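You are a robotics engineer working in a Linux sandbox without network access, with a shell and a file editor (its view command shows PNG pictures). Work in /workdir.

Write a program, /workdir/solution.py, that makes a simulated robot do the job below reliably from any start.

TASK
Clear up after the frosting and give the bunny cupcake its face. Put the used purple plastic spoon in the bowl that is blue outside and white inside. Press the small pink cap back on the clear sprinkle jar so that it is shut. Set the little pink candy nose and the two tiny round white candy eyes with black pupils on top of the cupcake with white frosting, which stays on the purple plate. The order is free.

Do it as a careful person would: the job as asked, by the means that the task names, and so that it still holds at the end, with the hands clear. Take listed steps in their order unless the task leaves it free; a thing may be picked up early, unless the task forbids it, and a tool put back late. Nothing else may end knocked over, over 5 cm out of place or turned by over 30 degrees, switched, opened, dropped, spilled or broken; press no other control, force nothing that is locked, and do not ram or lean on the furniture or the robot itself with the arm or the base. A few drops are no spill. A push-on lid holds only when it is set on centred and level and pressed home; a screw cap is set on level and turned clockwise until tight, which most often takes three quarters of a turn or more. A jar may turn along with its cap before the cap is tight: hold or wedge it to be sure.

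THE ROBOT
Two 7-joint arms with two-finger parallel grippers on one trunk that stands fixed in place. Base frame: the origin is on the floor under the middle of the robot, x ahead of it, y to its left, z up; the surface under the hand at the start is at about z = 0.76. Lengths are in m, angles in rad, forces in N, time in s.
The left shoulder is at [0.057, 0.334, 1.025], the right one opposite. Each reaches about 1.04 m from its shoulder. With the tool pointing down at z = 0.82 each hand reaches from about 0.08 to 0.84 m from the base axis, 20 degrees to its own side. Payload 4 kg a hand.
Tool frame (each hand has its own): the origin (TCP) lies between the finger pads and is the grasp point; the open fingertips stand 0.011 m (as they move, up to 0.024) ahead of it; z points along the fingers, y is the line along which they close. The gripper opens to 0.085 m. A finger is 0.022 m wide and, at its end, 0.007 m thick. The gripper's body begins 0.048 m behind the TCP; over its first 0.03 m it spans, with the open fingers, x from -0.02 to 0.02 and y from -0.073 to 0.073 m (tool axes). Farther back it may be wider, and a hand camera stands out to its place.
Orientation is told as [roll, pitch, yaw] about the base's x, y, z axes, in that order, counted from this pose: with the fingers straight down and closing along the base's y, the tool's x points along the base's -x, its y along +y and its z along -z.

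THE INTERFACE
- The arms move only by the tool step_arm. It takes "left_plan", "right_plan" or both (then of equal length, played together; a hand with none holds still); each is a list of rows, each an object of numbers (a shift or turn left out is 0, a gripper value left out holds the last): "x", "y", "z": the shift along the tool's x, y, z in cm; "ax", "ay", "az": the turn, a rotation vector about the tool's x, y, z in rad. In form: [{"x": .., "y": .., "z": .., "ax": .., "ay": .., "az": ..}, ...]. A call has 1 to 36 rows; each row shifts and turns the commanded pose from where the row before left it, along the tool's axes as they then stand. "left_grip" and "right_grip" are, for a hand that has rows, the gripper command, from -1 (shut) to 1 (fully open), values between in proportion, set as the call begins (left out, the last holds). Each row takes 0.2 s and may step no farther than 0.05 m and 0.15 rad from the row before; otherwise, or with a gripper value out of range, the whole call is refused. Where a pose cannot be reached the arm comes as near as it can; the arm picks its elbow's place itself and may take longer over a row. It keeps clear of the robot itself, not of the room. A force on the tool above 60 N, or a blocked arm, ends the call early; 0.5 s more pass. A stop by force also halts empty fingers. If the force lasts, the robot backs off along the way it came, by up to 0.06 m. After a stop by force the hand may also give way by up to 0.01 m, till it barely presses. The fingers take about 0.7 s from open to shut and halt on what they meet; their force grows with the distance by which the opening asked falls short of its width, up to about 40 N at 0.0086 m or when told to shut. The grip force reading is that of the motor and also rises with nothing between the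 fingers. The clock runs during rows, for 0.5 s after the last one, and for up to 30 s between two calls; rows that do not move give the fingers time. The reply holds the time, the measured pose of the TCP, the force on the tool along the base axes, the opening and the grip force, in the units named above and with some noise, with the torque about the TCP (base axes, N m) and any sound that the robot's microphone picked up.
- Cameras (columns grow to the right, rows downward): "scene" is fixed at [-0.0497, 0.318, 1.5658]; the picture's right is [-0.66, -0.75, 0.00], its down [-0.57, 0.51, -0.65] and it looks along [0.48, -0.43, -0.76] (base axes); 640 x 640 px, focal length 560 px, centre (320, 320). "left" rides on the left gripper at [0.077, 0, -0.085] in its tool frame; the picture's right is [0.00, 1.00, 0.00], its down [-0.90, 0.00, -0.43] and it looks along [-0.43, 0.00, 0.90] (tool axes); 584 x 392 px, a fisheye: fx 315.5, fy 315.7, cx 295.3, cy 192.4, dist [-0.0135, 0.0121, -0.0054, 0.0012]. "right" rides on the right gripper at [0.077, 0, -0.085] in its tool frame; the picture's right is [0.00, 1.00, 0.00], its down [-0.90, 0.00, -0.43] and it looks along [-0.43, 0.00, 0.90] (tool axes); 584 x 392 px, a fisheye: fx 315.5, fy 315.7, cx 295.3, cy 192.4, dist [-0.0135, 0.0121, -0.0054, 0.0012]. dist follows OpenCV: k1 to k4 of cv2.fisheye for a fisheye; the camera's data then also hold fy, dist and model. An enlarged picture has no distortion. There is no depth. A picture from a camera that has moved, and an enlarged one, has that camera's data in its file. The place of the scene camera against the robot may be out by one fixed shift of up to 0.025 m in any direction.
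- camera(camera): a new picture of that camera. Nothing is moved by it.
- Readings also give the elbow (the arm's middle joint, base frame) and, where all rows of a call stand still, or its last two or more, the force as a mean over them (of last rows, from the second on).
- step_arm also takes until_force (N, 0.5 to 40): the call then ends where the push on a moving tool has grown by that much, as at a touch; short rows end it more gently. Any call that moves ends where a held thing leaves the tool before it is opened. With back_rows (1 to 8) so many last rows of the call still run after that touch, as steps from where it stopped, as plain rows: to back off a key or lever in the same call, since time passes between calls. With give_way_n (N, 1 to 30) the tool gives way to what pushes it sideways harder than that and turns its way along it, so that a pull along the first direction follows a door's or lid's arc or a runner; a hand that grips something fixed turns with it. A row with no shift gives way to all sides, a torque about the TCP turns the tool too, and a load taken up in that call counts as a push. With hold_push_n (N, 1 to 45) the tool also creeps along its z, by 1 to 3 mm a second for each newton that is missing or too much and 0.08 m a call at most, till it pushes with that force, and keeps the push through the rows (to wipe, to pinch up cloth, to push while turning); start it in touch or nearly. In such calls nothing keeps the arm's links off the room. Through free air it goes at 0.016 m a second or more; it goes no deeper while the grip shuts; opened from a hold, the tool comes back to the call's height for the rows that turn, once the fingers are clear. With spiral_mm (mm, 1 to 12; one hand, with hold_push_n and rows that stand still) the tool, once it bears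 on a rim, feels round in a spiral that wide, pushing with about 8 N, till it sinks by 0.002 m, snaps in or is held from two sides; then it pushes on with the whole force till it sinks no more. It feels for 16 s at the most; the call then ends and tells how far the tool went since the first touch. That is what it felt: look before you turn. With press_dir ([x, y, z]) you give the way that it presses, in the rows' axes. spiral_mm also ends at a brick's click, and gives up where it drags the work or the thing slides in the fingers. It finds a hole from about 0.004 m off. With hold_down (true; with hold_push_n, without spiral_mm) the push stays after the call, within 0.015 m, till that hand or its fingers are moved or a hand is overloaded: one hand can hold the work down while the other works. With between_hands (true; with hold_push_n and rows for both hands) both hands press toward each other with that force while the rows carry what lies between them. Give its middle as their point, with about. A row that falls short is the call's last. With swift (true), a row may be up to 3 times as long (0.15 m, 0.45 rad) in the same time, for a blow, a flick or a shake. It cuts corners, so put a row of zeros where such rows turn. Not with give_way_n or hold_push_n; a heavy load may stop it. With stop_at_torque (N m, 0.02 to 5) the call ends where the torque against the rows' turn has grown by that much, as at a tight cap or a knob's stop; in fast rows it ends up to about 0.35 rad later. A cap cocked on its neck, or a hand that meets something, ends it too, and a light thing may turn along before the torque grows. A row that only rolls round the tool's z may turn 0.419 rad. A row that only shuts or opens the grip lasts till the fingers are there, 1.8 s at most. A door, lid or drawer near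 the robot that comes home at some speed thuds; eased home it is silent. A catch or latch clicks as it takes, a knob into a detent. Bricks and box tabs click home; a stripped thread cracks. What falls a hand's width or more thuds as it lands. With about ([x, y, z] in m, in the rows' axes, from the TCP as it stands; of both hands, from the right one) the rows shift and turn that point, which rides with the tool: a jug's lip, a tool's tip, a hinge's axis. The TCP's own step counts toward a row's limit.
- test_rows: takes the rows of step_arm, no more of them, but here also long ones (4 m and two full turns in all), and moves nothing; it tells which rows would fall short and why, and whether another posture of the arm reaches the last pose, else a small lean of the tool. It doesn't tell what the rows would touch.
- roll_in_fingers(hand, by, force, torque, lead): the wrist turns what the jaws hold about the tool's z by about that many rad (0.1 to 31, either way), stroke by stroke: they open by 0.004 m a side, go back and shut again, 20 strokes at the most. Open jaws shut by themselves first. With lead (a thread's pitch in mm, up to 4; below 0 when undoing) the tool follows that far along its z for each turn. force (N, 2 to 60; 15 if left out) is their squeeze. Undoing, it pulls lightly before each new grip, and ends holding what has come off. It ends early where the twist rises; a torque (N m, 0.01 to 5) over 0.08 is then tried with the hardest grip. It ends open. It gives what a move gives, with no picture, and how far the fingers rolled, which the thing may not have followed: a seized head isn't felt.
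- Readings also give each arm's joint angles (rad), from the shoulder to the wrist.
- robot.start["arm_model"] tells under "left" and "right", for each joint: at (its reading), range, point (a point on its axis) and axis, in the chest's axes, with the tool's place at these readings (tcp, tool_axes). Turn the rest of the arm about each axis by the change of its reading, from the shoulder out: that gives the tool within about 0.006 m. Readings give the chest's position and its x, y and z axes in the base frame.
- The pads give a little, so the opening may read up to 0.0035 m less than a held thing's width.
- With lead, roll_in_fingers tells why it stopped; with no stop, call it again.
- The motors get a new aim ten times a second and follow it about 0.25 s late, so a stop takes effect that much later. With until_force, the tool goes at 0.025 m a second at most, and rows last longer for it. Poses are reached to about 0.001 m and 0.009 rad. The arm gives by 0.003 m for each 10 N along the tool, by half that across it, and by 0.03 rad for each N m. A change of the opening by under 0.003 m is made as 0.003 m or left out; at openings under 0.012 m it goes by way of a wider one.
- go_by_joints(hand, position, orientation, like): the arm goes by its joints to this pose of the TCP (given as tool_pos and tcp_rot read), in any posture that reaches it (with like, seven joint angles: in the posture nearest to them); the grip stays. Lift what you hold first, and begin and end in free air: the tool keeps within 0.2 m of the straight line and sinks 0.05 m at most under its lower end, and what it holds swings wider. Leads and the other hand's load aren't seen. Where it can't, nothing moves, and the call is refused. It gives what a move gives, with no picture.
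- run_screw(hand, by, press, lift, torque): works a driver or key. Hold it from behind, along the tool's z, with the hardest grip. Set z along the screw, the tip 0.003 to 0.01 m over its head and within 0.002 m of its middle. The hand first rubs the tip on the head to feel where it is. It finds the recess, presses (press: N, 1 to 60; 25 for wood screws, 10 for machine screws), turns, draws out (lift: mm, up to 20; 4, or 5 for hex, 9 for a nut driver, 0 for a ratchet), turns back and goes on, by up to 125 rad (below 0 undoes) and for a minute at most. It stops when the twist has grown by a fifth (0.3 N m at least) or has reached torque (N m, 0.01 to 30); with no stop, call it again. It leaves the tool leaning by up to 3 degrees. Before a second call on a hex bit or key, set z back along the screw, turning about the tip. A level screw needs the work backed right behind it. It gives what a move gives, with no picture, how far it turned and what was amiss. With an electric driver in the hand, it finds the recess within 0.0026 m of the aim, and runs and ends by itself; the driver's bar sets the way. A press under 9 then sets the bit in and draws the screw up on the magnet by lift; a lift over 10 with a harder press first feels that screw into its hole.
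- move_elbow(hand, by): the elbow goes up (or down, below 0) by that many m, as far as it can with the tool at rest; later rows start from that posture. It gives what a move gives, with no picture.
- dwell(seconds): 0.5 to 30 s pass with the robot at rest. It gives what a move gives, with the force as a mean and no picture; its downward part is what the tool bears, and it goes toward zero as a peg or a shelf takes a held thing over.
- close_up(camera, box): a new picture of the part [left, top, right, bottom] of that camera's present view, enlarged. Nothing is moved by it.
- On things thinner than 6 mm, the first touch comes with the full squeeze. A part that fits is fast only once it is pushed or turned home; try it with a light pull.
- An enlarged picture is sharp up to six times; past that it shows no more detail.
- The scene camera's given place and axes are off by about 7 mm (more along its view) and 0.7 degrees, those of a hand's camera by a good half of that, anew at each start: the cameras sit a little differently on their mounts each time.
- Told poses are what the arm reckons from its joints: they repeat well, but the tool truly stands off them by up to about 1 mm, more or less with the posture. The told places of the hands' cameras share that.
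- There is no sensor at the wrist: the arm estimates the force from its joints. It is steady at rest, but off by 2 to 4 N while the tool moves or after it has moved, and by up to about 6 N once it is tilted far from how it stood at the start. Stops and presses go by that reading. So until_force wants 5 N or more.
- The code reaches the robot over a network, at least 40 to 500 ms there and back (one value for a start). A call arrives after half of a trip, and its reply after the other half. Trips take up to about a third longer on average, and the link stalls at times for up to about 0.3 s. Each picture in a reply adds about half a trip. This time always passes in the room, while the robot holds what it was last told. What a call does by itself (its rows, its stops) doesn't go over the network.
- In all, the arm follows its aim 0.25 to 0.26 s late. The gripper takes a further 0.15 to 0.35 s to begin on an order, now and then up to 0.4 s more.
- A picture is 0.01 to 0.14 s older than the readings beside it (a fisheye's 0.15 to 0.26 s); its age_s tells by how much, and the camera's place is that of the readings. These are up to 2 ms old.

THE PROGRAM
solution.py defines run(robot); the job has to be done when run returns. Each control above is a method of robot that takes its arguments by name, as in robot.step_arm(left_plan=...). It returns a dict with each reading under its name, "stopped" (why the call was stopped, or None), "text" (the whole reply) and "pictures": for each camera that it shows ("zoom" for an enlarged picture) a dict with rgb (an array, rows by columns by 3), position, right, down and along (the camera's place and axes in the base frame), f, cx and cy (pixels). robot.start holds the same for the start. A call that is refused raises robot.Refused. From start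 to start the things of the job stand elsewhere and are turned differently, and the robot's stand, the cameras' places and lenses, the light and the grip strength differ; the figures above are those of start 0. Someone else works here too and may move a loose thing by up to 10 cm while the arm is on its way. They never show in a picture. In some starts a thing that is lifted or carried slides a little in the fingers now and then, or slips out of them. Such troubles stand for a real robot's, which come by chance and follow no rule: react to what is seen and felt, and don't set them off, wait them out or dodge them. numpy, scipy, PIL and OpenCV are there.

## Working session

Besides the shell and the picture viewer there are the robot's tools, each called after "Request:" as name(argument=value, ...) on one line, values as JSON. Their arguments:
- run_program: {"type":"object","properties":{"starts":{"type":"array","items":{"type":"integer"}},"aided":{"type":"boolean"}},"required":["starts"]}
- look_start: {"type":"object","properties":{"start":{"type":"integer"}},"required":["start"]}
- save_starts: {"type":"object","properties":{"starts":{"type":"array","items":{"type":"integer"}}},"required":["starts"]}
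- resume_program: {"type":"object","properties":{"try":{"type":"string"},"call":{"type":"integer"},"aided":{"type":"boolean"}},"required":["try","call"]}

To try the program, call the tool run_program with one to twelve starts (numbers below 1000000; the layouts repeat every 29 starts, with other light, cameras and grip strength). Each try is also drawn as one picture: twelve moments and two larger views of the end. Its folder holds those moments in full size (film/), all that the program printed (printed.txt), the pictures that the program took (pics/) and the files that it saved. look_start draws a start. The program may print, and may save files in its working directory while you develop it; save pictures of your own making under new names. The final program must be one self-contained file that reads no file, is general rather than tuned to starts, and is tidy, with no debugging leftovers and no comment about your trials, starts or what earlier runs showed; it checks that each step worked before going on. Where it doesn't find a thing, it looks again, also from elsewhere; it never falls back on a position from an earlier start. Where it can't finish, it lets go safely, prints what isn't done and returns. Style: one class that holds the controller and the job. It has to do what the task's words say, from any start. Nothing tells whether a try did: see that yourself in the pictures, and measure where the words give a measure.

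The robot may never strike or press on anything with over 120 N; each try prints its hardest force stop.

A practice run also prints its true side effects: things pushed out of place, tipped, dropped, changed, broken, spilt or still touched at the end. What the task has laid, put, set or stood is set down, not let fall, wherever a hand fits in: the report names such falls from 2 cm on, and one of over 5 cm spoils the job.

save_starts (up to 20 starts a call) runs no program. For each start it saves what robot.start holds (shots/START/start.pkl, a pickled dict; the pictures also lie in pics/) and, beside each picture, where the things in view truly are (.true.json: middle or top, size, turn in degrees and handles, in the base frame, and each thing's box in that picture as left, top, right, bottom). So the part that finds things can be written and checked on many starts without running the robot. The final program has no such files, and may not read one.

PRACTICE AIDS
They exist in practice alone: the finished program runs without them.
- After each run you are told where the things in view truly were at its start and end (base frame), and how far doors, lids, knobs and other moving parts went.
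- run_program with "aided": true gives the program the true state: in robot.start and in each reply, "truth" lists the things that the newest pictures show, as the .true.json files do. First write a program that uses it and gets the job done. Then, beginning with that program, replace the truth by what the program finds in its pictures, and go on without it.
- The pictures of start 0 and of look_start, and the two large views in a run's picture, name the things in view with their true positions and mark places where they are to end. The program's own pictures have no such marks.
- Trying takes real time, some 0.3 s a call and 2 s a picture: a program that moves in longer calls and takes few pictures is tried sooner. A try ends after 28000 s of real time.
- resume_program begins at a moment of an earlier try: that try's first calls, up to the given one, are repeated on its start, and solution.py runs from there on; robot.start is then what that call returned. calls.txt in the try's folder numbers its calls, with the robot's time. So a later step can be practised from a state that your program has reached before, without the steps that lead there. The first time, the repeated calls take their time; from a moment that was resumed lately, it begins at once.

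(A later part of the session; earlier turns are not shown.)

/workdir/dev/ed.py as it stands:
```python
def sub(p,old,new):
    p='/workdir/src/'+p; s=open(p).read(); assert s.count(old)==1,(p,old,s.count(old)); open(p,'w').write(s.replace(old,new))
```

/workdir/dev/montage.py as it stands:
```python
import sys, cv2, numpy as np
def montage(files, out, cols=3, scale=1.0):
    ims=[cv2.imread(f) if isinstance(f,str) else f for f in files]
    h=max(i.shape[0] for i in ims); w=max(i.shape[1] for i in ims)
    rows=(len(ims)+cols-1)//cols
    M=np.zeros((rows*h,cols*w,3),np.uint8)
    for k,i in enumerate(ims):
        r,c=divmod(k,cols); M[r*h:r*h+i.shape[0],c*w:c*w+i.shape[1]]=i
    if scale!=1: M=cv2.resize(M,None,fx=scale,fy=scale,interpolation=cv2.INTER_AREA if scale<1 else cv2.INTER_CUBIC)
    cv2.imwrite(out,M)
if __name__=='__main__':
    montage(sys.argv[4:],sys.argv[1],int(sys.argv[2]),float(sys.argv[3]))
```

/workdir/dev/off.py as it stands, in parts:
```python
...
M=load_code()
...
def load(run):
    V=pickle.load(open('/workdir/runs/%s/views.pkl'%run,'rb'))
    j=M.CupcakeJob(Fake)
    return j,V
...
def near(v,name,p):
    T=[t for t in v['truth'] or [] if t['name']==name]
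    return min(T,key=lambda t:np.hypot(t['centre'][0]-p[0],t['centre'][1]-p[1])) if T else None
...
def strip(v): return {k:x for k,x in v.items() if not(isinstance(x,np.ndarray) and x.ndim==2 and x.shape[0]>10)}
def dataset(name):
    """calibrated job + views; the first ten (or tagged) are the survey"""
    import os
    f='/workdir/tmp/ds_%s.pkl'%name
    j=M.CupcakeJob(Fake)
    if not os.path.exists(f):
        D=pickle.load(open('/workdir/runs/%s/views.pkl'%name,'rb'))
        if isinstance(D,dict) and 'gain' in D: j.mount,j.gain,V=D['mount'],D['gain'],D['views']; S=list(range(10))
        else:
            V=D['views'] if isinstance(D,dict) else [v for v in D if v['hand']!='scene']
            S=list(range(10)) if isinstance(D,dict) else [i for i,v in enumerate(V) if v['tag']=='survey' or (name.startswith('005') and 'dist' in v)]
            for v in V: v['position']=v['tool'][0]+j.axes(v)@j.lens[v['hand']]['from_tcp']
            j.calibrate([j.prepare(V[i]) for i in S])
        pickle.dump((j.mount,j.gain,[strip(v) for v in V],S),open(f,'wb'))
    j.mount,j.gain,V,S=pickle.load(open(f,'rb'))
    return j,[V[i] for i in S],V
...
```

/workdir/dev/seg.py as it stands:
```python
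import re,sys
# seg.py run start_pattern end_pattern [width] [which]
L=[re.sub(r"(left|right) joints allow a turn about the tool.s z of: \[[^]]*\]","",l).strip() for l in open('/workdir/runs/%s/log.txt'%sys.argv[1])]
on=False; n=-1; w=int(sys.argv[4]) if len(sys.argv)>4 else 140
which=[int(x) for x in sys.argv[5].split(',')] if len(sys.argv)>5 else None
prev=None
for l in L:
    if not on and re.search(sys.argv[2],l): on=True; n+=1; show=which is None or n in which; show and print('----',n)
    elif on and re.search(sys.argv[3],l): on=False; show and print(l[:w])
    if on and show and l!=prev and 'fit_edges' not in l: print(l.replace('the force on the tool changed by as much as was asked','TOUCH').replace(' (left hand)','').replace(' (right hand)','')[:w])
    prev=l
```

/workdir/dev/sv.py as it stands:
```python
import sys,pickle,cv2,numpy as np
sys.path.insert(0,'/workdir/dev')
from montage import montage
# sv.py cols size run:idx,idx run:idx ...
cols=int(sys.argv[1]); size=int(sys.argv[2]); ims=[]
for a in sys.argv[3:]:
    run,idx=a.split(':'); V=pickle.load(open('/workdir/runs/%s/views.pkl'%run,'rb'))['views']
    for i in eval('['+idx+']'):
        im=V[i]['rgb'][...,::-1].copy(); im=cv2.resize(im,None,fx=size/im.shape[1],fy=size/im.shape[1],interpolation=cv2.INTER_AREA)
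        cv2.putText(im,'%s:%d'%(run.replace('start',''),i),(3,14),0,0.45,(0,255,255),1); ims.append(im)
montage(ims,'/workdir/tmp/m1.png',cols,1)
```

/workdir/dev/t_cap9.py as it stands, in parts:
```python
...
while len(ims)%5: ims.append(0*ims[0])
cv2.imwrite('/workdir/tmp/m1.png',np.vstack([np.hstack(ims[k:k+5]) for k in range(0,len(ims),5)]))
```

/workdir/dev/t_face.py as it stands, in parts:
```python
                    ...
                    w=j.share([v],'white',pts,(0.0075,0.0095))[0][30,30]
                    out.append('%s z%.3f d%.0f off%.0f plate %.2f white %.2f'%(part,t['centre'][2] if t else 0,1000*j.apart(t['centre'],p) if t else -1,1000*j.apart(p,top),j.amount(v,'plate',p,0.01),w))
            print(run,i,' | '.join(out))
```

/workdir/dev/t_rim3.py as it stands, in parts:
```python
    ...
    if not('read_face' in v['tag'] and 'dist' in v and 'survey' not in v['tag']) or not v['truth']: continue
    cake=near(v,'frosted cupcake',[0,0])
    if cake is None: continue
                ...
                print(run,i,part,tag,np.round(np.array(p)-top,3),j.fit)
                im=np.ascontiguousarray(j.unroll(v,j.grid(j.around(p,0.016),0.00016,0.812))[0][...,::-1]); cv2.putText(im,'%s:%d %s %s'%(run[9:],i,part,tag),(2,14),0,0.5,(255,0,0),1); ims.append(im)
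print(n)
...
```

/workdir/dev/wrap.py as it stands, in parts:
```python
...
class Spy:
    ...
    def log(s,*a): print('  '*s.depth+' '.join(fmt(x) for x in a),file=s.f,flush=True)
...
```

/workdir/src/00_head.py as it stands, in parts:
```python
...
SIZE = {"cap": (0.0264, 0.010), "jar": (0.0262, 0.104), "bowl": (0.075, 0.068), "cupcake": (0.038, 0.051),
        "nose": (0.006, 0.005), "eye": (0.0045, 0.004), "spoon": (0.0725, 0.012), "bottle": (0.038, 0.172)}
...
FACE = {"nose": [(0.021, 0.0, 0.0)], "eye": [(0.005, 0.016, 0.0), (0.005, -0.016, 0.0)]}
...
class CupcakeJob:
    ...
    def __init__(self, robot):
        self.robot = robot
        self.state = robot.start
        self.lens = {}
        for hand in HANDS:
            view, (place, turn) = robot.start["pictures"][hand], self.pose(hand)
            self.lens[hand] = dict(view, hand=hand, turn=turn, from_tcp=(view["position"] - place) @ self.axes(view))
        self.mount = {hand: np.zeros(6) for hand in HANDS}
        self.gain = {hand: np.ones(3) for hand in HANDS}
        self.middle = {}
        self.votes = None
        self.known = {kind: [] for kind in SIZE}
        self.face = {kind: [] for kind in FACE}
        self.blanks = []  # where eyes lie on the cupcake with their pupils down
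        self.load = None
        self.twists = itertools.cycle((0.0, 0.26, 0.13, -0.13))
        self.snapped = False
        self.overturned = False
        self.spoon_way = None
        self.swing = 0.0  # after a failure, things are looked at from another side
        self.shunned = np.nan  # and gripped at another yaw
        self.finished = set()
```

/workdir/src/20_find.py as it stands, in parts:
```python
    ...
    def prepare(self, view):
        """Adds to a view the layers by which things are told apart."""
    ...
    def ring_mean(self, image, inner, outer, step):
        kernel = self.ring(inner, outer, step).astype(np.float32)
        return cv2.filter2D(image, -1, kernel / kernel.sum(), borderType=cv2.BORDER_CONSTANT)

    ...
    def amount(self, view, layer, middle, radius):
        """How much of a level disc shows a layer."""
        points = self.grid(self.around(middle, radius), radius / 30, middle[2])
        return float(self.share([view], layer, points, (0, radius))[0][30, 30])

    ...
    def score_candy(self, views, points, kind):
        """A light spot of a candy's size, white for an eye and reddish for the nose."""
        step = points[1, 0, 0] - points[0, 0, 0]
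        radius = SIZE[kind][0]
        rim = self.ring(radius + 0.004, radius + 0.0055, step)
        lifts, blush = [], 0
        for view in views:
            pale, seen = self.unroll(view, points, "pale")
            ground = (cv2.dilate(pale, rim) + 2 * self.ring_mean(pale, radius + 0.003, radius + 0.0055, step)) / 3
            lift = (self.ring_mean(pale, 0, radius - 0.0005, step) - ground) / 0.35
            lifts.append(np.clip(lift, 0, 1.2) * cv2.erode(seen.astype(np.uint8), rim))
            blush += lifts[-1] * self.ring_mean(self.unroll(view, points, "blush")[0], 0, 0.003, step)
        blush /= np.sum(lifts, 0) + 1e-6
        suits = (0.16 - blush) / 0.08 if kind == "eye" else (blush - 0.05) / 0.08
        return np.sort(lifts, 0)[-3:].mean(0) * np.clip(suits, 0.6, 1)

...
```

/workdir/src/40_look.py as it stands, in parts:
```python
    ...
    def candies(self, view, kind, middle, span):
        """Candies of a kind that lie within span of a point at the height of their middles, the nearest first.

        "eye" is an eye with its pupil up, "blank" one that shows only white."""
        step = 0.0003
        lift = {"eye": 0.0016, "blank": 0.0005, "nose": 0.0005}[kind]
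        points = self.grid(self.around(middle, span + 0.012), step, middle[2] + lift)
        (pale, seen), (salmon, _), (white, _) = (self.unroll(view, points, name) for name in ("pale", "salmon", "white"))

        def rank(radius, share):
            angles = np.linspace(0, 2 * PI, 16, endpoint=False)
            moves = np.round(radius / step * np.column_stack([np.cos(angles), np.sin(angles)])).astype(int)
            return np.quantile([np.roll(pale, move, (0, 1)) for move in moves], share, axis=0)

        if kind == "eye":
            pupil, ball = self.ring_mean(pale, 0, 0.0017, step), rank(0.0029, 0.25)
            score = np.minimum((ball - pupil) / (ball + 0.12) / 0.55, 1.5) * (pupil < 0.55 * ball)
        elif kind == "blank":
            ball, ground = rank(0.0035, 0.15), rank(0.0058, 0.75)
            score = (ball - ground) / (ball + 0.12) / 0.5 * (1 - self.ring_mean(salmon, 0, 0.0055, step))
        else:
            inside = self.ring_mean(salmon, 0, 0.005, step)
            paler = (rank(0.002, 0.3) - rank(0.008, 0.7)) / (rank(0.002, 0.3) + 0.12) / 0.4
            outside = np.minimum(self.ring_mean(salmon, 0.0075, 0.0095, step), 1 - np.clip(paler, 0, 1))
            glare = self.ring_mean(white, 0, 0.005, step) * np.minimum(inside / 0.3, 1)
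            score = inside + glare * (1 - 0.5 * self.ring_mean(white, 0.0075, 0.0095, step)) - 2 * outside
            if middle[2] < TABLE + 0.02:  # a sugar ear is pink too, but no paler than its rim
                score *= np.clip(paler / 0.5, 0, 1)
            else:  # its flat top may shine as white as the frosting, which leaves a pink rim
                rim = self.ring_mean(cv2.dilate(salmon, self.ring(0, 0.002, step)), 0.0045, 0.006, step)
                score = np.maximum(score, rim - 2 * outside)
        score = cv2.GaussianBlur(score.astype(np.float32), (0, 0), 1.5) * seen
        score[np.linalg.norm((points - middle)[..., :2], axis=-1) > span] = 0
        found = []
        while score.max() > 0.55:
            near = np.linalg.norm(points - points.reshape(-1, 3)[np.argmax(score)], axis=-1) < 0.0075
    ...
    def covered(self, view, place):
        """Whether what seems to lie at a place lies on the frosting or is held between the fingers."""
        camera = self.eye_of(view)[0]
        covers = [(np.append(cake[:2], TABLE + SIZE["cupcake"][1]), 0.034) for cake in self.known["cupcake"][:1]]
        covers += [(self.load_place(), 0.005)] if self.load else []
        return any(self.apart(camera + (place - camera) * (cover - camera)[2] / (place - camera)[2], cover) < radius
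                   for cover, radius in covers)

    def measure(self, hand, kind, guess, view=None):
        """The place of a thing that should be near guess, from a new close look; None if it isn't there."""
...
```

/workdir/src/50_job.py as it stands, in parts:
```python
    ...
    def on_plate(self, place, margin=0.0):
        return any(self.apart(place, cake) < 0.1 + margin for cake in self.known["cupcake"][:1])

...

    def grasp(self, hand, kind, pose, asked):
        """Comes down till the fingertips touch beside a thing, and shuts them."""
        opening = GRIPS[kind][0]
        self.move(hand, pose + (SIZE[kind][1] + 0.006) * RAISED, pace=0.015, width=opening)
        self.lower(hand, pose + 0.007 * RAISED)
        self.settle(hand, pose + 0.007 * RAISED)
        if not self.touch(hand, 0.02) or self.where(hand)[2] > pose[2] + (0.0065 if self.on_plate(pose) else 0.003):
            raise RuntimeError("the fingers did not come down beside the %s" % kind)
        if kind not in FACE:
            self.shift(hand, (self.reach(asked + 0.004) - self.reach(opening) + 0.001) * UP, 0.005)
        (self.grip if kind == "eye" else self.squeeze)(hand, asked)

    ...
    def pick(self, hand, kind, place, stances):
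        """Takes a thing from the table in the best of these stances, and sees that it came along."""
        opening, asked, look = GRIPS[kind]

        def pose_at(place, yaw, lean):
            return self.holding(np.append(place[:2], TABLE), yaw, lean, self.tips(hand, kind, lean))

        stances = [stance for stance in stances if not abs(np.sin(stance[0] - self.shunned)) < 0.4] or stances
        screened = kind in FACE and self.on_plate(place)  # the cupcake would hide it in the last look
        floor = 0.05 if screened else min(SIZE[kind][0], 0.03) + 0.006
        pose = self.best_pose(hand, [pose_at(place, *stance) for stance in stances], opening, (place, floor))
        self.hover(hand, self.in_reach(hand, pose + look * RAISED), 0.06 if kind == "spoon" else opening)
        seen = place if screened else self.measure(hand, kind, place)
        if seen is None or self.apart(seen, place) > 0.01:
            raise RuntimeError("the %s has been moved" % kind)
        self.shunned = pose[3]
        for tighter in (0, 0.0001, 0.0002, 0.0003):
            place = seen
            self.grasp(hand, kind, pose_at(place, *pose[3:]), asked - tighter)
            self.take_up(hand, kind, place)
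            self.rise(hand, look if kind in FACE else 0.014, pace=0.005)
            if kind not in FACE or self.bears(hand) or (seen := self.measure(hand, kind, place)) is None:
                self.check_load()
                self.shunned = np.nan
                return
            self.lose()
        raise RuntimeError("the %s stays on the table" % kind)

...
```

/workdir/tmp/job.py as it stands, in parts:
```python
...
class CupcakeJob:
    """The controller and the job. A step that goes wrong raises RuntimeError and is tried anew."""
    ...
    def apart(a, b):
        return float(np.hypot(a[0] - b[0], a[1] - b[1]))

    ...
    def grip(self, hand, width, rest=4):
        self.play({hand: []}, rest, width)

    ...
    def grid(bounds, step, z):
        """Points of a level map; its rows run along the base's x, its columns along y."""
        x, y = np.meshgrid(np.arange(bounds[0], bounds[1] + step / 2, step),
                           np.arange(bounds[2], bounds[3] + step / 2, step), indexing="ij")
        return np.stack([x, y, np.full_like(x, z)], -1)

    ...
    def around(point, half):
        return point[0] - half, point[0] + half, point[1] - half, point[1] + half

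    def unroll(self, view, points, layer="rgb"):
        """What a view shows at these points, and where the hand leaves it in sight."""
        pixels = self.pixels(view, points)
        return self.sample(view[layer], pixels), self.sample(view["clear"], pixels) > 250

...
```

```bash
cd /workdir/dev; python3 seg.py 031_start70 "!! RuntimeError the eye is not seen" "> stow_spoon" 170 | grep -v -E "best_pose|> measure|amount|VIEW" | head -90
```

```text
---- 0
!! RuntimeError the eye is not seen on the cupcake
> recover
> let_go left 0.0931 0.0351
#136 l t246.7 n4 [0.3220 -0.1087 0.8699] F [0.2, 2.3, 1.2] w 0.0851 g0.1
#137 l t248.7 n7 [0.3221 -0.1091 0.9051] F [0.1, 1.1, -0.8] w 0.0851 g0.1
> add_candy eye
> read_face right
> find cupcake right
> peer right cupcake [0.3537 -0.0770 0.8020] 1.2000
#138 l t254.8 n27 [0.3589 0.4800 1.0415] F [0.1, 0.1, 0.5] w 0.0851 g0.1
#139 r t259.6 n21 [0.3372 -0.1190 0.8705] F [1.1, -0.5, -0.2] w 0.0847 g0.0
< measure [0.3534 -0.0767 0.8020] ERR[cupcake] mm [ 1.4 -1.7] z 0.789 tilt None cpu0.0
< candies ([0.3755 -0.0757 0.8120]) ERR[nose] mm [ 0.5 -1.7] z 0.811 tilt 14 cpu0.1
< candies ([0.3578 -0.0628 0.8120]) ERR[eye] mm [ 0.8 -1.8] z 0.812 tilt 4 cpu0.0
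< read_face None {'nose': 1, 'eye': 1} cpu0.8
> search_plate right eye
#142 r t266.2 n26 [0.3065 -0.1251 0.8807] F [-0.1, 1.1, 0.3] w 0.0847 g0.2
< candies () cpu0.1
#144 r t269.6 n12 [0.3942 -0.1009 0.8804] F [0.0, -1.3, -0.2] w 0.0847 g0.0
< candies () cpu0.1
#146 r t273.9 n16 [0.3893 -0.0452 0.8809] F [2.0, -0.8, 0.0] w 0.0847 g0.1
< candies () cpu0.1
#148 r t278.1 n16 [0.3354 -0.0324 0.8803] F [2.2, -0.8, 0.9] w 0.0847 g0.0
< candies ([0.3718 -0.0527 0.7655]) ERR[eye] mm [14.8  8.3] z 0.812 tilt 4 cpu0.1
> uncover right [0.3718 -0.0527 0.7655]
#150 r t282.7 n14 [0.3895 -0.0305 0.8424] F [0.6, -0.3, 0.2] w 0.0203 g0.0
#151 r t285.5 n11 [0.3881 -0.0309 0.8061] F [1.3, -0.9, 2.1] w 0.0203 g0.1
#152 r t290.1 n20 [0.3640 -0.0620 0.8063] F [1.7, 2.0, 0.8] w 0.0203 g0.3
#153 r t291.0 n2 [0.3688 -0.0558 0.8060] F [1.5, -1.1, 1.3] w 0.0203 g0.1
#154 r t292.8 n6 [0.3686 -0.0560 0.8512] F [1.2, -0.5, -0.9] w 0.0203 g0.0
> read_face right
> find cupcake right
> peer right cupcake [0.3353 -0.1003 0.8020] 1.2000
#155 r t296.6 n16 [0.2919 -0.0878 0.8704] F [1.8, -0.5, 1.5] w 0.0851 g0.0
< measure [0.3421 -0.0974 0.8020] ERR[cupcake] mm [-0.9 -1.4] z 0.789 tilt None cpu0.0
< candies ([0.3635 -0.0916 0.8120]) ERR[nose] mm [-1.5 -1.6] z 0.811 tilt 14 cpu0.1
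< candies ([0.3435 -0.0823 0.8120]) ERR[eye] mm [-1.5 -0.3] z 0.812 tilt 4 cpu0.1
< read_face None {'nose': 1, 'eye': 1} cpu0.6
> find eye
> peer right eye [0.3718 -0.0527 0.7655] 1.2000
#158 r t301.4 n17 [0.3477 -0.0837 0.9199] F [-1.6, 0.4, 0.0] w 0.0199 g0.0
< candies () cpu0.0
< measure None  cpu0.2
> peer right eye [0.3573 -0.0910 0.8141] 1.2000
#161 r t305.9 n16 [0.3187 -0.0800 0.9197] F [1.9, 0.3, 1.0] w 0.0199 g0.1
< candies () cpu0.0
< measure None  cpu0.2
> peer left eye [0.4833 0.0293 0.7620] 1.2000
#164 r t311.2 n21 [0.3604 -0.4803 1.0392] F [0.6, 2.0, 1.2] w 0.0199 g0.1
#165 l t317.1 n22 [0.4686 0.0670 0.9189] F [-0.6, 0.6, 0.0] w 0.0203 g0.0
< candies () cpu0.0
< measure None  cpu0.2
> peer right eye [0.3321 -0.0874 0.7620] 1.2000
#168 l t322.8 n22 [0.3603 0.4805 1.0403] F [-1.0, 0.6, 1.9] w 0.0203 g0.0
#169 r t327.3 n19 [0.3176 -0.1253 0.9195] F [-0.6, 0.5, 1.9] w 0.0199 g0.3
< candies ([0.3436 -0.0901 0.7620]) ERR[eye] mm [-1.4 -8.1] z 0.812 tilt 4 cpu0.0
< measure None  cpu0.2
> peer right eye [0.4747 -0.1033 0.7620] 1.2000
#172 r t331.8 n16 [0.4348 -0.1028 0.9198] F [-0.5, -0.9, 0.6] w 0.0199 g0.1
< candies ([0.4735 -0.1032 0.7620]) ERR[eye] mm [-0.5 -1.2] z 0.762 tilt 0 cpu0.0
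< measure [0.4735 -0.1032 0.7620] ERR[eye] mm [-0.5 -1.2] z 0.762 tilt 0 cpu0.2
> pick right eye [0.4735 -0.1032 0.7620]
#175 r t335.0 n9 [0.4733 -0.1025 0.8243] F [-0.2, -0.3, 1.4] w 0.0171 g0.0
#176 r t336.6 n5 [0.4743 -0.1021 0.8175] F [-0.3, -0.9, 1.9] w 0.0171 g0.1
< candies ([0.4729 -0.1032 0.7620]) ERR[eye] mm [-1.1 -1.2] z 0.762 tilt 0 cpu0.0
< measure [0.4729 -0.1032 0.7620] ERR[eye] mm [-1.1 -1.2] z 0.762 tilt 0 cpu0.2
> grasp right eye [0.4729 -0.1023 0.7842 3.1452 0.0000] 0.0078
#178 r t338.5 n5 [0.4720 -0.1021 0.7943] F [0.1, 0.1, 1.0] w 0.0171 g0.1
#179 r t339.9 n4 [0.4736 -0.1027 0.7915] F [1.8, -0.6, 2.2] w 0.0171 g0.1
#180 r t341.3 n4 [0.4732 -0.1018 0.7907] F [1.2, -0.7, 2.7] w 0.0171 g0.1
#181 r t343.9 n20 [0.4730 -0.1016 0.7845] F [-0.2, 1.2, 2.1] w 0.0171 g0.2 stopped in row 10: TOUCH; the commanded pose now
#182 r t345.7 n4 [0.4731 -0.1015 0.7845] F [-0.1, 1.1, 2.3] w 0.0084 g0.9
#183 r t348.2 n10 [0.4735 -0.1024 0.8170] F [-0.5, 0.1, -1.3] w 0.0084 g0.5
< candies () cpu0.0
< measure None  cpu0.2
> check_load
> bring_over right cupcake 0.0180
#185 r t352.3 n15 [0.3493 -0.1100 0.8675] F [0.0, -1.8, 0.8] w 0.0084 g0.5
#186 r t354.1 n6 [0.3496 -0.1111 0.8550] F [1.1, 1.3, 0.5] w 0.0084 g0.2
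< measure [0.3432 -0.0969 0.8020] ERR[cupcake] mm [ 0.2 -0.9] z 0.789 tilt None cpu0.1
> check_load
#188 r t356.3 n7 [0.3501 -0.1106 0.8372] F [0.7, 0.2, 1.9] w 0.0084 g0.8
> lose
> let_go right 0.0144 0.0200
#189 r t358.1 n4 [0.3502 -0.1106 0.8372] F [0.8, 0.2, 2.0] w 0.0143 g0.0
#190 r t359.9 n6 [0.3503 -0.1102 0.8576] F [0.8, -0.7, -0.9] w 0.0143 g0.1
> read_face right
> find cupcake right
> peer right cupcake [0.3421 -0.0974 0.8020] 1.2000
```

```bash
cd /workdir/dev; grep -A1 -E "^ *#148 " ../runs/031_start70/log.txt | cut -c1-60; cat > t_sp.py <<'EOF'
from off import *
import os
ims=[]; n=0
for run in [r for r in sorted(os.listdir('/workdir/runs')) if r[:3] in sys.argv[1].split(',')]:
    f='/workdir/runs/%s/views.pkl'%run
    if not os.path.exists(f): continue
    D=pickle.load(open(f,'rb'))
    if not isinstance(D,dict) or 'gain' not in D: continue
    j=M.CupcakeJob(Fake); j.mount,j.gain=D['mount'],D['gain']
    for i,v in enumerate(D['views']):
        if not v['tag'].endswith('search_plate') or not v['truth']: continue
        cake=near(v,'frosted cupcake',[0,0])
        if cake is None: continue
        v=j.prepare(dict(v)); cake=np.append(cake['centre'][:2],0.7655); j.known['cupcake']=[cake]; n+=1
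        out=(v['position']-cake)*[1,1,0]; out/=np.linalg.norm(out)
        for kind in ('nose','eye'):
            for p in j.candies(v,kind,cake+0.055*out,0.05):
                if j.covered(v,p) or j.apart(p,cake)<=0.027: continue
                t=near(v,'candy '+kind,p); ok=t is not None and j.apart(t['centre'],p)<0.006
                print(run,i,kind,ok,np.round(p-cake,3),j.fit,'plate %.2f'%j.amount(v,'plate',p,0.01))
                im=np.ascontiguousarray(j.unroll(v,j.grid(j.around(p,0.016),0.00016,p[2]))[0][...,::-1]); cv2.putText(im,'%s:%d %s %s'%(run[9:],i,kind,ok),(2,14),0,0.5,(0,255,0),1); ims.append(im)
print(n)
while len(ims)%6: ims.append(0*ims[0])
cv2.imwrite('/workdir/tmp/m1.png',np.vstack([np.hstack(ims[k:k+6]) for k in range(0,len(ims),6)]))
EOF
python3 t_sp.py 022,023,024,025,026,027,028,029,031
```

```text
    #148 r t278.1 n16 [0.3354 -0.0324 0.8803] F [2.2, -0.8, 
    #149 VIEW 50
025_start39 14 nose True [-0.032 -0.017  0.   ] [0.97] plate 0.41
031_start1172 62 eye False [ 0.021  0.024 -0.   ] [0.72] plate 0.01
031_start1172 63 eye False [-0.042 -0.026 -0.   ] [0.57] plate 0.94
031_start1178 46 eye False [-0.042 -0.026  0.   ] [0.57] plate 0.94
031_start70 50 eye False [0.02  0.022 0.   ] [0.72] plate 0.11
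15
```

View /workdir/tmp/m1.png

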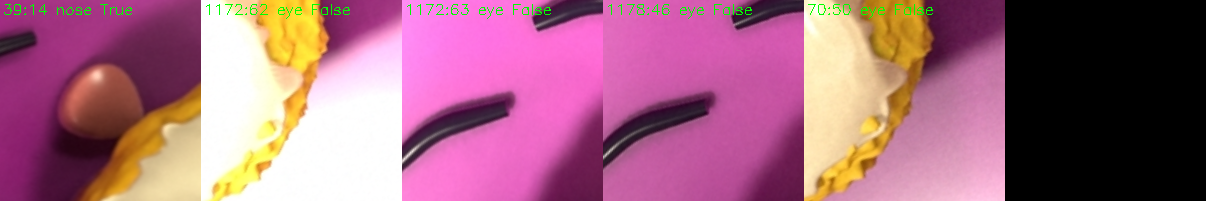

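```bash
cd /workdir/dev; python3 - <<'EOF'
from ed import sub
sub('40_look.py','''        (pale, seen), (salmon, _), (white, _) = (self.unroll(view, points, name) for name in ("pale", "salmon", "white"))
''','''        pale, seen = self.unroll(view, points, "pale")
        salmon, white, green, plate = (self.unroll(view, points, name)[0] for name in ("salmon", "white", "green", "plate"))
''')
sub('40_look.py','''            pupil, ball = self.ring_mean(pale, 0, 0.0017, step), rank(0.0029, 0.25)
            score = np.minimum((ball - pupil) / (ball + 0.12) / 0.55, 1.5) * (pupil < 0.55 * ball)
''','''            pupil, ball = self.ring_mean(green, 0, 0.0017, step), rank(0.0029, 0.25)
            score = np.minimum((ball - pupil) / (ball + 0.12) / 0.55, 1.5) * (pupil < 0.55 * ball)
            score *= self.ring_mean(plate, 0.0025, 0.0035, step) < 0.4
''')
EOF
python3 t_sp.py 025,031; cat t_candy.py; cat runs.txt | head -3
cat > pinch.py <<'EOF'
import re,glob,sys
R=[]
for d in sorted(glob.glob('/workdir/runs/0*_start*')):
    if d.split('/')[-1][:3] not in sys.argv[1].split(','): continue
    try: L=[l.strip() for l in open(d+'/log.txt')]
    except: continue
    for i,l in enumerate(L):
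        if re.match(r'> grasp \w+ eye',l):
            asked=l.split()[-1]; lean=l.split()[-2].strip(']'); j=i+1; S=[]
            while not re.match(r'> (measure|check_load|lose)|!!',L[j]):
                if L[j].startswith('#') and ' w ' in L[j]: S.append(re.search(r'w (\S+) g(\S+)',L[j]).groups())
                j+=1
            out='?'
            for m in L[j:]:
                if m.startswith('> grasp'): out='stayed'; break
                if 'stays on' in m: out='stayed'; break
                if m.startswith('!!'): out='ERR '+m[16:50]; break
                if m.startswith(('> add_candy','> stow')): out='ok'; break
            R.append((out,asked,lean,S[-2:],d.split('/')[-1]))
for r in sorted(R,key=lambda r:(r[0],float(r[3][-1][1]))): print(r[0],r[1],r[2],' '.join('%s/%s'%s for s in r[3]),r[4]) if r[0]!='ok' else None
import numpy as np
print('ok',len([r for r in R if r[0]=='ok']),sorted(float(r[3][-1][1]) for r in R if r[0]=='ok'))
from collections import Counter
print(Counter((r[1],r[0][:6]) for r in R))
EOF
python3 pinch.py 025,026,027,028,029,031
```

```text
025_start39 14 nose True [-0.032 -0.017  0.   ] [0.97] plate 0.41
15
from off import *
import collections
bad=[]; st=collections.defaultdict(list)
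for run in sys.argv[1:]:
    j,S,V=dataset(run)
    for i,v in enumerate(V):
        if 'dist' in v or not v['tag'].endswith(('measure','read_face','add_candy')) or ('add_candy' not in v['tag'] and not run.startswith('017')) or 'shut_jar' in v['tag']: continue
        j.prepare(v); face=not v['tag'].endswith('measure'); z=0.812 if face else 0.7622
        c=j.on_plane(v,j.rays(v,np.array([292.,292])),z); span=0.034 if face else 0.012
        T=[t for t in v['truth'] if t['name'].startswith('candy') and j.apart(t['centre'],c)<span-0.001 and abs(t['centre'][2]-z)<0.008]
        for k in ('nose','eye')+(() if face else ('blank',)):
            F=j.candies(v,k,c,span); tt=[t for t in T if t['name']=='candy '+k.replace('blank','eye')]
            if k=='blank' and tt and tt[0]['tilt']<90: continue
            if k=='eye': tt=[t for t in tt if t['tilt']<90]
            key=(k,'face' if face else 'table',('edge' if k=='nose' and 50<tt[0]['tilt']<130 else 'there') if tt else 'absent'); st[key].append(j.fit[0])
            if len(F)!=len(tt) and k!='blank': bad.append((run,i,k,len(F),len(tt),j.fit))
            for t in tt:
                if F: f=min(F,key=lambda f:j.apart(f,t['centre'])); st[(k,key[1],'err')].append(np.r_[(f-t['centre'])[:2],0]@v['tool'][1]*1000)
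np.set_printoptions(precision=2,suppress=True)
for k in sorted(st):
    A=np.array(st[k]); print(k,len(A),*( ('mean',A.mean(0)[:2],'max',np.abs(A).max(0)[:2]) if k[2]=='err' else (np.percentile(A,[0,5,50,95,100]),)))
print(bad)
013_start1 013_start29 013_start4 013_start13 015_start2 015_start9 015_start13 015_start29 016_start39 016_start30 016_start4 016_start36 016_start40 016_start41 016_start45 016_start46 017_start39 017_start13 017_start29
? 0.0078 0.0000 0.0088/2.9 0.0088/3.3 025_start39
ERR the eye is not seen on the cupcake 0.0078 0.0000 0.0082/0.1 0.0082/0.0 031_start1178
ERR the eye is not seen on the cupcake 0.0078 0.0000 0.0084/0.2 0.0084/0.2 031_start70
stayed 0.0078 0.0000 0.0086/0.1 0.0086/0.0 026_start1
stayed 0.0078 0.0000 0.0084/0.1 0.0084/0.0 026_start2
stayed 0.0077 0.0000 0.0087/0.1 0.0087/0.0 026_start5
stayed 0.0078 0.0000 0.0084/0.1 0.0084/0.0 027_start17
stayed 0.0078 0.0000 0.0087/0.0 0.0087/0.0 027_start5
stayed 0.0078 0.0000 0.0084/0.0 0.0084/0.0 027_start5
stayed 0.0078 0.0000 0.0084/0.0 0.0084/0.0 028_start14
stayed 0.0078 0.2800 0.0071/0.1 0.0071/0.0 029_start62
stayed 0.0077 0.2800 0.0085/0.0 0.0085/0.0 029_start62
stayed 0.0078 0.0000 0.0085/0.1 0.0085/0.0 029_start67
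stayed 0.0078 0.0000 0.0087/0.1 0.0087/0.0 029_start68
stayed 0.0078 0.0000 0.0088/0.1 0.0088/0.0 031_start103
stayed 0.0078 0.0000 0.0080/0.1 0.0080/0.0 031_start1172
stayed 0.0077 0.0000 0.0080/0.1 0.0080/0.0 031_start1172
stayed 0.0075 0.0000 0.0084/0.0 0.0084/0.0 031_start1172
stayed 0.0078 0.0000 0.0080/0.3 0.0076/0.0 031_start1172
stayed 0.0078 0.2000 0.0085/0.0 0.0085/0.0 031_start1178
stayed 0.0078 0.0000 0.0084/0.0 0.0084/0.0 031_start70
stayed 0.0078 0.0000 0.0084/0.1 0.0084/0.0 031_start73
stayed 0.0078 0.0000 0.0085/0.0 0.0085/0.0 031_start76
stayed 0.0078 0.0000 0.0084/0.0 0.0084/0.1 026_start5
stayed 0.0078 0.0000 0.0089/0.1 0.0089/0.1 026_start6
stayed 0.0078 0.0000 0.0087/0.0 0.0087/0.1 027_start18
stayed 0.0078 0.0000 0.0088/0.1 0.0088/0.1 027_start7
stayed 0.0078 0.0000 0.0084/0.0 0.0084/0.1 028_start11
stayed 0.0078 0.0000 0.0084/0.1 0.0084/0.1 028_start14
stayed 0.0078 0.0000 0.0080/0.8 0.0077/0.1 029_start58
stayed 0.0078 0.0000 0.0085/0.1 0.0085/0.1 029_start60
stayed 0.0076 0.2800 0.0085/0.1 0.0085/0.1 029_start62
stayed 0.0075 0.2800 0.0069/0.0 0.0069/0.1 029_start62
stayed 0.0076 0.0000 0.0080/0.0 0.0080/0.1 031_start1172
stayed 0.0078 0.0000 0.0088/0.0 0.0084/0.1 031_start75
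stayed 0.0078 0.0000 0.0088/0.0 0.0088/0.2 027_start15
ok 83 [0.0, 0.0, 0.1, 0.1, 0.2, 0.2, 0.2, 0.3, 0.3, 0.3, 0.3, 0.3, 0.4, 0.4, 0.5, 0.5, 0.5, 0.5, 0.6, 0.6, 0.6, 0.6, 0.6, 0.6, 0.6, 0.7, 0.7, 0.9, 0.9, 1.0, 1.0, 1.0, 1.0, 1.0, 1.1, 1.1, 1.2, 1.3, 1.4, 1.4, 1.5, 1.5, 1.5, 1.6, 1.6, 1.6, 1.6, 1.7, 1.7, 1.7, 1.8, 1.8, 2.0, 2.1, 2.1, 2.2, 2.2, 2.2, 2.2, 2.4, 2.5, 2.5, 2.5, 2.5, 2.5, 2.5, 2.6, 2.6, 2.6, 2.7, 2.8, 2.8, 3.1, 3.3, 3.3, 3.3, 3.4, 3.6, 3.7, 3.8, 3.9, 3.9, 4.0]
Counter({('0.0078', 'ok'): 59, ('0.0078', 'stayed'): 26, ('0.0077', 'ok'): 23, ('0.0077', 'stayed'): 3, ('0.0076', 'stayed'): 2, ('0.0075', 'stayed'): 2, ('0.0078', 'ERR th'): 2, ('0.0078', '?'): 1, ('0.0076', 'ok'): 1})
```

```bash
cd /workdir/dev; python3 - <<'EOF'
from ed import sub
sub('50_job.py','''    def grasp(self, hand, kind, pose, asked):''','''    def pinch(self, hand, width):
        """Shuts the fingers till they just bear on an eye. They stop a little differently each time."""
        for left in (2, 1, 0):
            self.grip(hand, width)
            if self.state[hand + "_grasp_force"] > 0.35 or not left:
                break
            self.grip(hand, 0.015)

    def grasp(self, hand, kind, pose, asked):''')
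sub('50_job.py','(self.grip if kind == "eye" else self.squeeze)','(self.pinch if kind == "eye" else self.squeeze)')
EOF
python3 t_candy.py $(cat runs.txt) 029_start{58,60,62,64,66} 031_start{70,72,74,75,103,1172,1178} 2>&1 | tail -20; rm -f /workdir/tmp/ds_029* /workdir/tmp/ds_031*; df -h /workdir | tail -1
```

```text
('blank', 'table', 'absent') 277 [0.   0.   0.01 0.14 1.35]
('eye', 'face', 'absent') 41 [0. 0. 0. 0. 0.]
('eye', 'face', 'err') 51 mean [-0.39  0.68] max [1.78 2.5 ]
('eye', 'face', 'there') 35 [0.78 0.85 1.   1.05 1.07]
('eye', 'table', 'absent') 277 [0.   0.   0.   0.   1.01]
('eye', 'table', 'err') 158 mean [-0.44  0.66] max [1.89 1.92]
('eye', 'table', 'there') 160 [0.   0.85 1.   1.1  1.11]
('nose', 'face', 'absent') 15 [0.39 0.4  0.42 0.46 0.47]
('nose', 'face', 'err') 60 mean [-0.28  0.79] max [2.19 2.26]
('nose', 'face', 'there') 61 [0.52 0.85 1.01 1.43 1.52]
('nose', 'table', 'absent') 311 [0.   0.   0.   0.5  0.86]
('nose', 'table', 'edge') 21 [0.71 0.71 0.86 0.91 0.98]
('nose', 'table', 'err') 126 mean [-0.6   0.99] max [2.25 2.76]
('nose', 'table', 'there') 105 [0.96 1.   1.01 1.76 1.88]
[('013_start4', 91, 'eye', 1, 0, [1.01]), ('017_start13', 49, 'nose', 1, 0, [0.86]), ('031_start1172', 56, 'nose', 0, 1, [0.52]), ('031_start1172', 99, 'nose', 1, 0, [0.58]), ('031_start1172', 129, 'nose', 1, 0, [0.6]), ('031_start1178', 55, 'nose', 1, 0, [0.56]), ('031_start1178', 55, 'eye', 0, 1, [0.0]), ('031_start1178', 58, 'eye', 0, 1, [0.0])]
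/dev/vda        252G   11G   71G  13% /
```

```bash
cd /workdir/dev; python3 seg.py 031_start1178 "!! RuntimeError the eye is not seen" "> stow_spoon" 150 | grep -v -E "best_pose|> measure|amount|VIEW|^#" | head -90
```

```text
---- 0
!! RuntimeError the eye is not seen on the cupcake
> recover
> let_go right 0.0933 0.0351
> add_candy nose
> read_face right
> find cupcake right
> peer right cupcake [0.4245 -0.0322 0.8020] 1.2000
< measure [0.4252 -0.0316 0.8020] ERR[cupcake] mm [ 1.2 -0.6] z 0.789 tilt None cpu0.0
< candies ([0.4453 -0.0308 0.8120]) ERR[nose] mm [-0.7  0.2] z 0.812 tilt 15 cpu0.1
< candies () cpu0.0
< read_face None {'nose': 1, 'eye': 0} cpu0.6
> add_candy eye
> read_face right
> find cupcake right
> peer right cupcake [0.4252 -0.0316 0.8020] 0.0000
< measure [0.4252 -0.0317 0.8020] ERR[cupcake] mm [ 1.2 -0.7] z 0.789 tilt None cpu0.0
< candies ([0.4452 -0.0307 0.8120]) ERR[nose] mm [-0.8  0.3] z 0.812 tilt 15 cpu0.1
< candies () cpu0.0
< read_face None {'nose': 1, 'eye': 0} cpu0.6
> search_plate right eye
< candies () cpu0.1
< candies () cpu0.1
< candies () cpu0.1
< candies () cpu0.1
< candies ([0.3823 -0.0569 0.7655]) ERR[eye] mm [-122.7   64.1] z 0.762 tilt 0 cpu0.1
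> uncover right [0.3823 -0.0569 0.7655]
> read_face right
> find cupcake right
> peer right cupcake [0.4340 -0.0266 0.8020] 0.0000
< measure [0.4282 -0.0301 0.8020] ERR[cupcake] mm [ 1.2 -1.1] z 0.789 tilt None cpu0.0
< candies ([0.4490 -0.0296 0.8120]) ERR[nose] mm [-0.  -1.6] z 0.811 tilt 13 cpu0.1
< candies () cpu0.0
< read_face None {'nose': 1, 'eye': 0} cpu0.5
> find eye
> peer right eye [0.3823 -0.0569 0.7655] 0.0000
< candies () cpu0.0
< measure None  cpu0.1
> peer right eye [0.4304 -0.0154 0.8143] 0.0000
< candies () cpu0.0
< measure None  cpu0.2
> peer right eye [0.5060 -0.1224 0.7620] 0.0000
< candies ([0.5052 -0.1226 0.7620]) ERR[eye] mm [ 0.2 -1.6] z 0.762 tilt 0 cpu0.0
< measure [0.5052 -0.1226 0.7620] ERR[eye] mm [ 0.2 -1.6] z 0.762 tilt 0 cpu0.2
> pick right eye [0.5052 -0.1226 0.7620]
< candies () cpu0.0
< measure None  cpu0.2
!! RuntimeError the eye has been moved
> recover
> let_go right 0.0253 0.0854
> add_candy eye
> find eye
> peer right eye [0.5052 -0.1226 0.7620] 1.2000
< candies ([0.5061 -0.1224 0.7620]) ERR[eye] mm [ 1.1 -1.4] z 0.762 tilt 0 cpu0.0
< measure [0.5061 -0.1224 0.7620] ERR[eye] mm [ 1.1 -1.4] z 0.762 tilt 0 cpu0.2
> pick right eye [0.5061 -0.1224 0.7620]
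< candies () cpu0.0
< measure None  cpu0.2
!! RuntimeError the eye has been moved
> recover
> let_go right 0.0253 0.0858
> add_candy eye
> find eye
> peer right eye [0.5061 -0.1224 0.7620] 0.0000
< candies ([0.5059 -0.1213 0.7620]) ERR[eye] mm [ 0.9 -0.3] z 0.762 tilt 0 cpu0.0
< measure [0.5059 -0.1213 0.7620] ERR[eye] mm [ 0.9 -0.3] z 0.762 tilt 0 cpu0.2
> pick right eye [0.5059 -0.1213 0.7620]
< candies ([0.5046 -0.1219 0.7620]) ERR[eye] mm [-0.4 -0.9] z 0.762 tilt 0 cpu0.0
< measure [0.5046 -0.1219 0.7620] ERR[eye] mm [-0.4 -0.9] z 0.762 tilt 0 cpu0.2
> grasp right eye [0.5069 -0.1229 0.7859 2.4835 0.2000] 0.0078
< candies ([0.5047 -0.1220 0.7620]) ERR[eye] mm [-0.3 -1. ] z 0.762 tilt 0 cpu0.0
< measure [0.5047 -0.1220 0.7620] ERR[eye] mm [-0.3 -1. ] z 0.762 tilt 0 cpu0.2
> lose
> grasp right eye [0.5069 -0.1230 0.7859 2.4835 0.2000] 0.0077
< candies () cpu0.0
< measure None  cpu0.2
> check_load
> bring_over right cupcake 0.0180
< measure [0.4269 -0.0278 0.8020] ERR[cupcake] mm [-0.1  1.2] z 0.789 tilt None cpu0.1
> check_load
> lose
> let_go right 0.0135 0.0200
> read_face right
> find cupcake right
> peer right cupcake [0.4282 -0.0301 0.8020] 0.0000
< measure [0.4282 -0.0303 0.8020] ERR[cupcake] mm [ 1.2 -1.3] z 0.789 tilt None cpu0.0
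< candies ([0.4491 -0.0295 0.8120]) ERR[nose] mm [ 0.1 -1.5] z 0.811 tilt 13 cpu0.2
< candies ([0.4326 -0.0465 0.8120]) ERR[eye] mm [-0.4 -0.5] z 0.813 tilt 8 cpu0.1
< read_face None {'nose': 1, 'eye': 1} cpu0.7
> add_candy eye
```

```bash
cd /workdir/dev; python3 sv.py 4 300 031_start1178:53,54,55,58,61 031_start1172:99,129; python3 seg.py 031_start1178 "> pick right eye .0.5052" "recover" 150 0; grep -E "> pick" ../runs/031_start1178/log.txt
```

```text
---- 0
> pick right eye [0.5052 -0.1226 0.7620]
< best_pose [0.5054 -0.1235 0.7863 5.5699 -0.2800] cpu0.2
#139 r t250.1 n26 [0.5053 -0.1230 0.8268] F [-0.5, -3.5, -2.4] w 0.0173 g0.1
#140 r t251.7 n5 [0.5053 -0.1228 0.8196] F [-0.8, -1.7, -1.5] w 0.0173 g0.0
> measure right eye [0.5052 -0.1226 0.7620]
#141 VIEW 55
< candies () cpu0.0
< measure None  cpu0.2
!! RuntimeError the eye has been moved
> recover
  > pick left cap [0.4290 0.1910 0.7650]
  > pick right nose [0.6508 -0.0422 0.7625]
  > pick right eye [0.5458 -0.0514 0.7620]
  > pick right eye [0.5052 -0.1226 0.7620]
  > pick right eye [0.5061 -0.1224 0.7620]
  > pick right eye [0.5059 -0.1213 0.7620]
  > pick left eye [0.6865 0.0009 0.7620]
  > pick right spoon [0.4194 -0.4350 0.7650]
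```

View /workdir/tmp/m1.png

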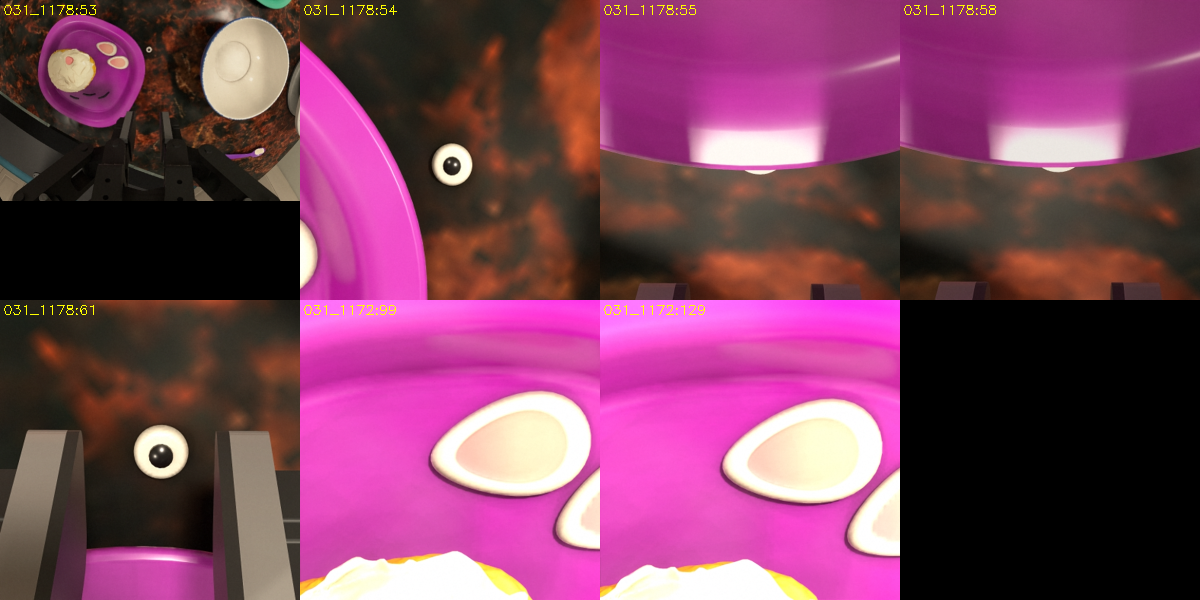

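```bash
cd /workdir/dev; python3 - <<'EOF'
from ed import sub
sub('40_look.py','score *= np.clip(paler / 0.5, 0, 1)','score *= 0.85 * np.clip(paler / 0.5, 0, 1)')
sub('50_job.py','''        screened = kind in FACE and self.on_plate(place)  # the cupcake would hide it in the last look
        floor = 0.05 if screened else min(SIZE[kind][0], 0.03) + 0.006
''','''        on_plate = kind in FACE and self.on_plate(place)
        floor = 0.05 if on_plate else min(SIZE[kind][0], 0.03) + 0.006
''')
sub('50_job.py','''        seen = place if screened else self.measure(hand, kind, place)
        if seen is None or self.apart(seen, place) > 0.01:
            raise RuntimeError("the %s has been moved" % kind)
''','''        screened = on_plate or any(self.apart(place, other) < 0.004 for other in self.missed)
        seen = place if screened else self.measure(hand, kind, place)
        if seen is None or self.apart(seen, place) > 0.01:
            self.missed.append(place)
            raise RuntimeError("the %s has been moved, or is hidden from this side" % kind)
''')
sub('00_head.py','''        self.finished = set()
''','''        self.missed = []  # where the last look before a grip showed nothing; a thing found there again was only hidden
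        self.finished = set()
''')
EOF
./build.sh dev; python3 -c "import ast;ast.parse(open('/workdir/solution.py').read())"; cat build.sh
```

```text
1366 solution.py
#!/bin/bash
# build.sh final | dev [extra.py]
cd /workdir
if [ "$1" = final ]; then cat src/[0-9]*.py > solution.py; else cat src/[0-8]*.py dev/wrap.py $2 > solution.py; fi
python3 -c "import ast;ast.parse(open('solution.py').read())" && wc -l solution.py
```

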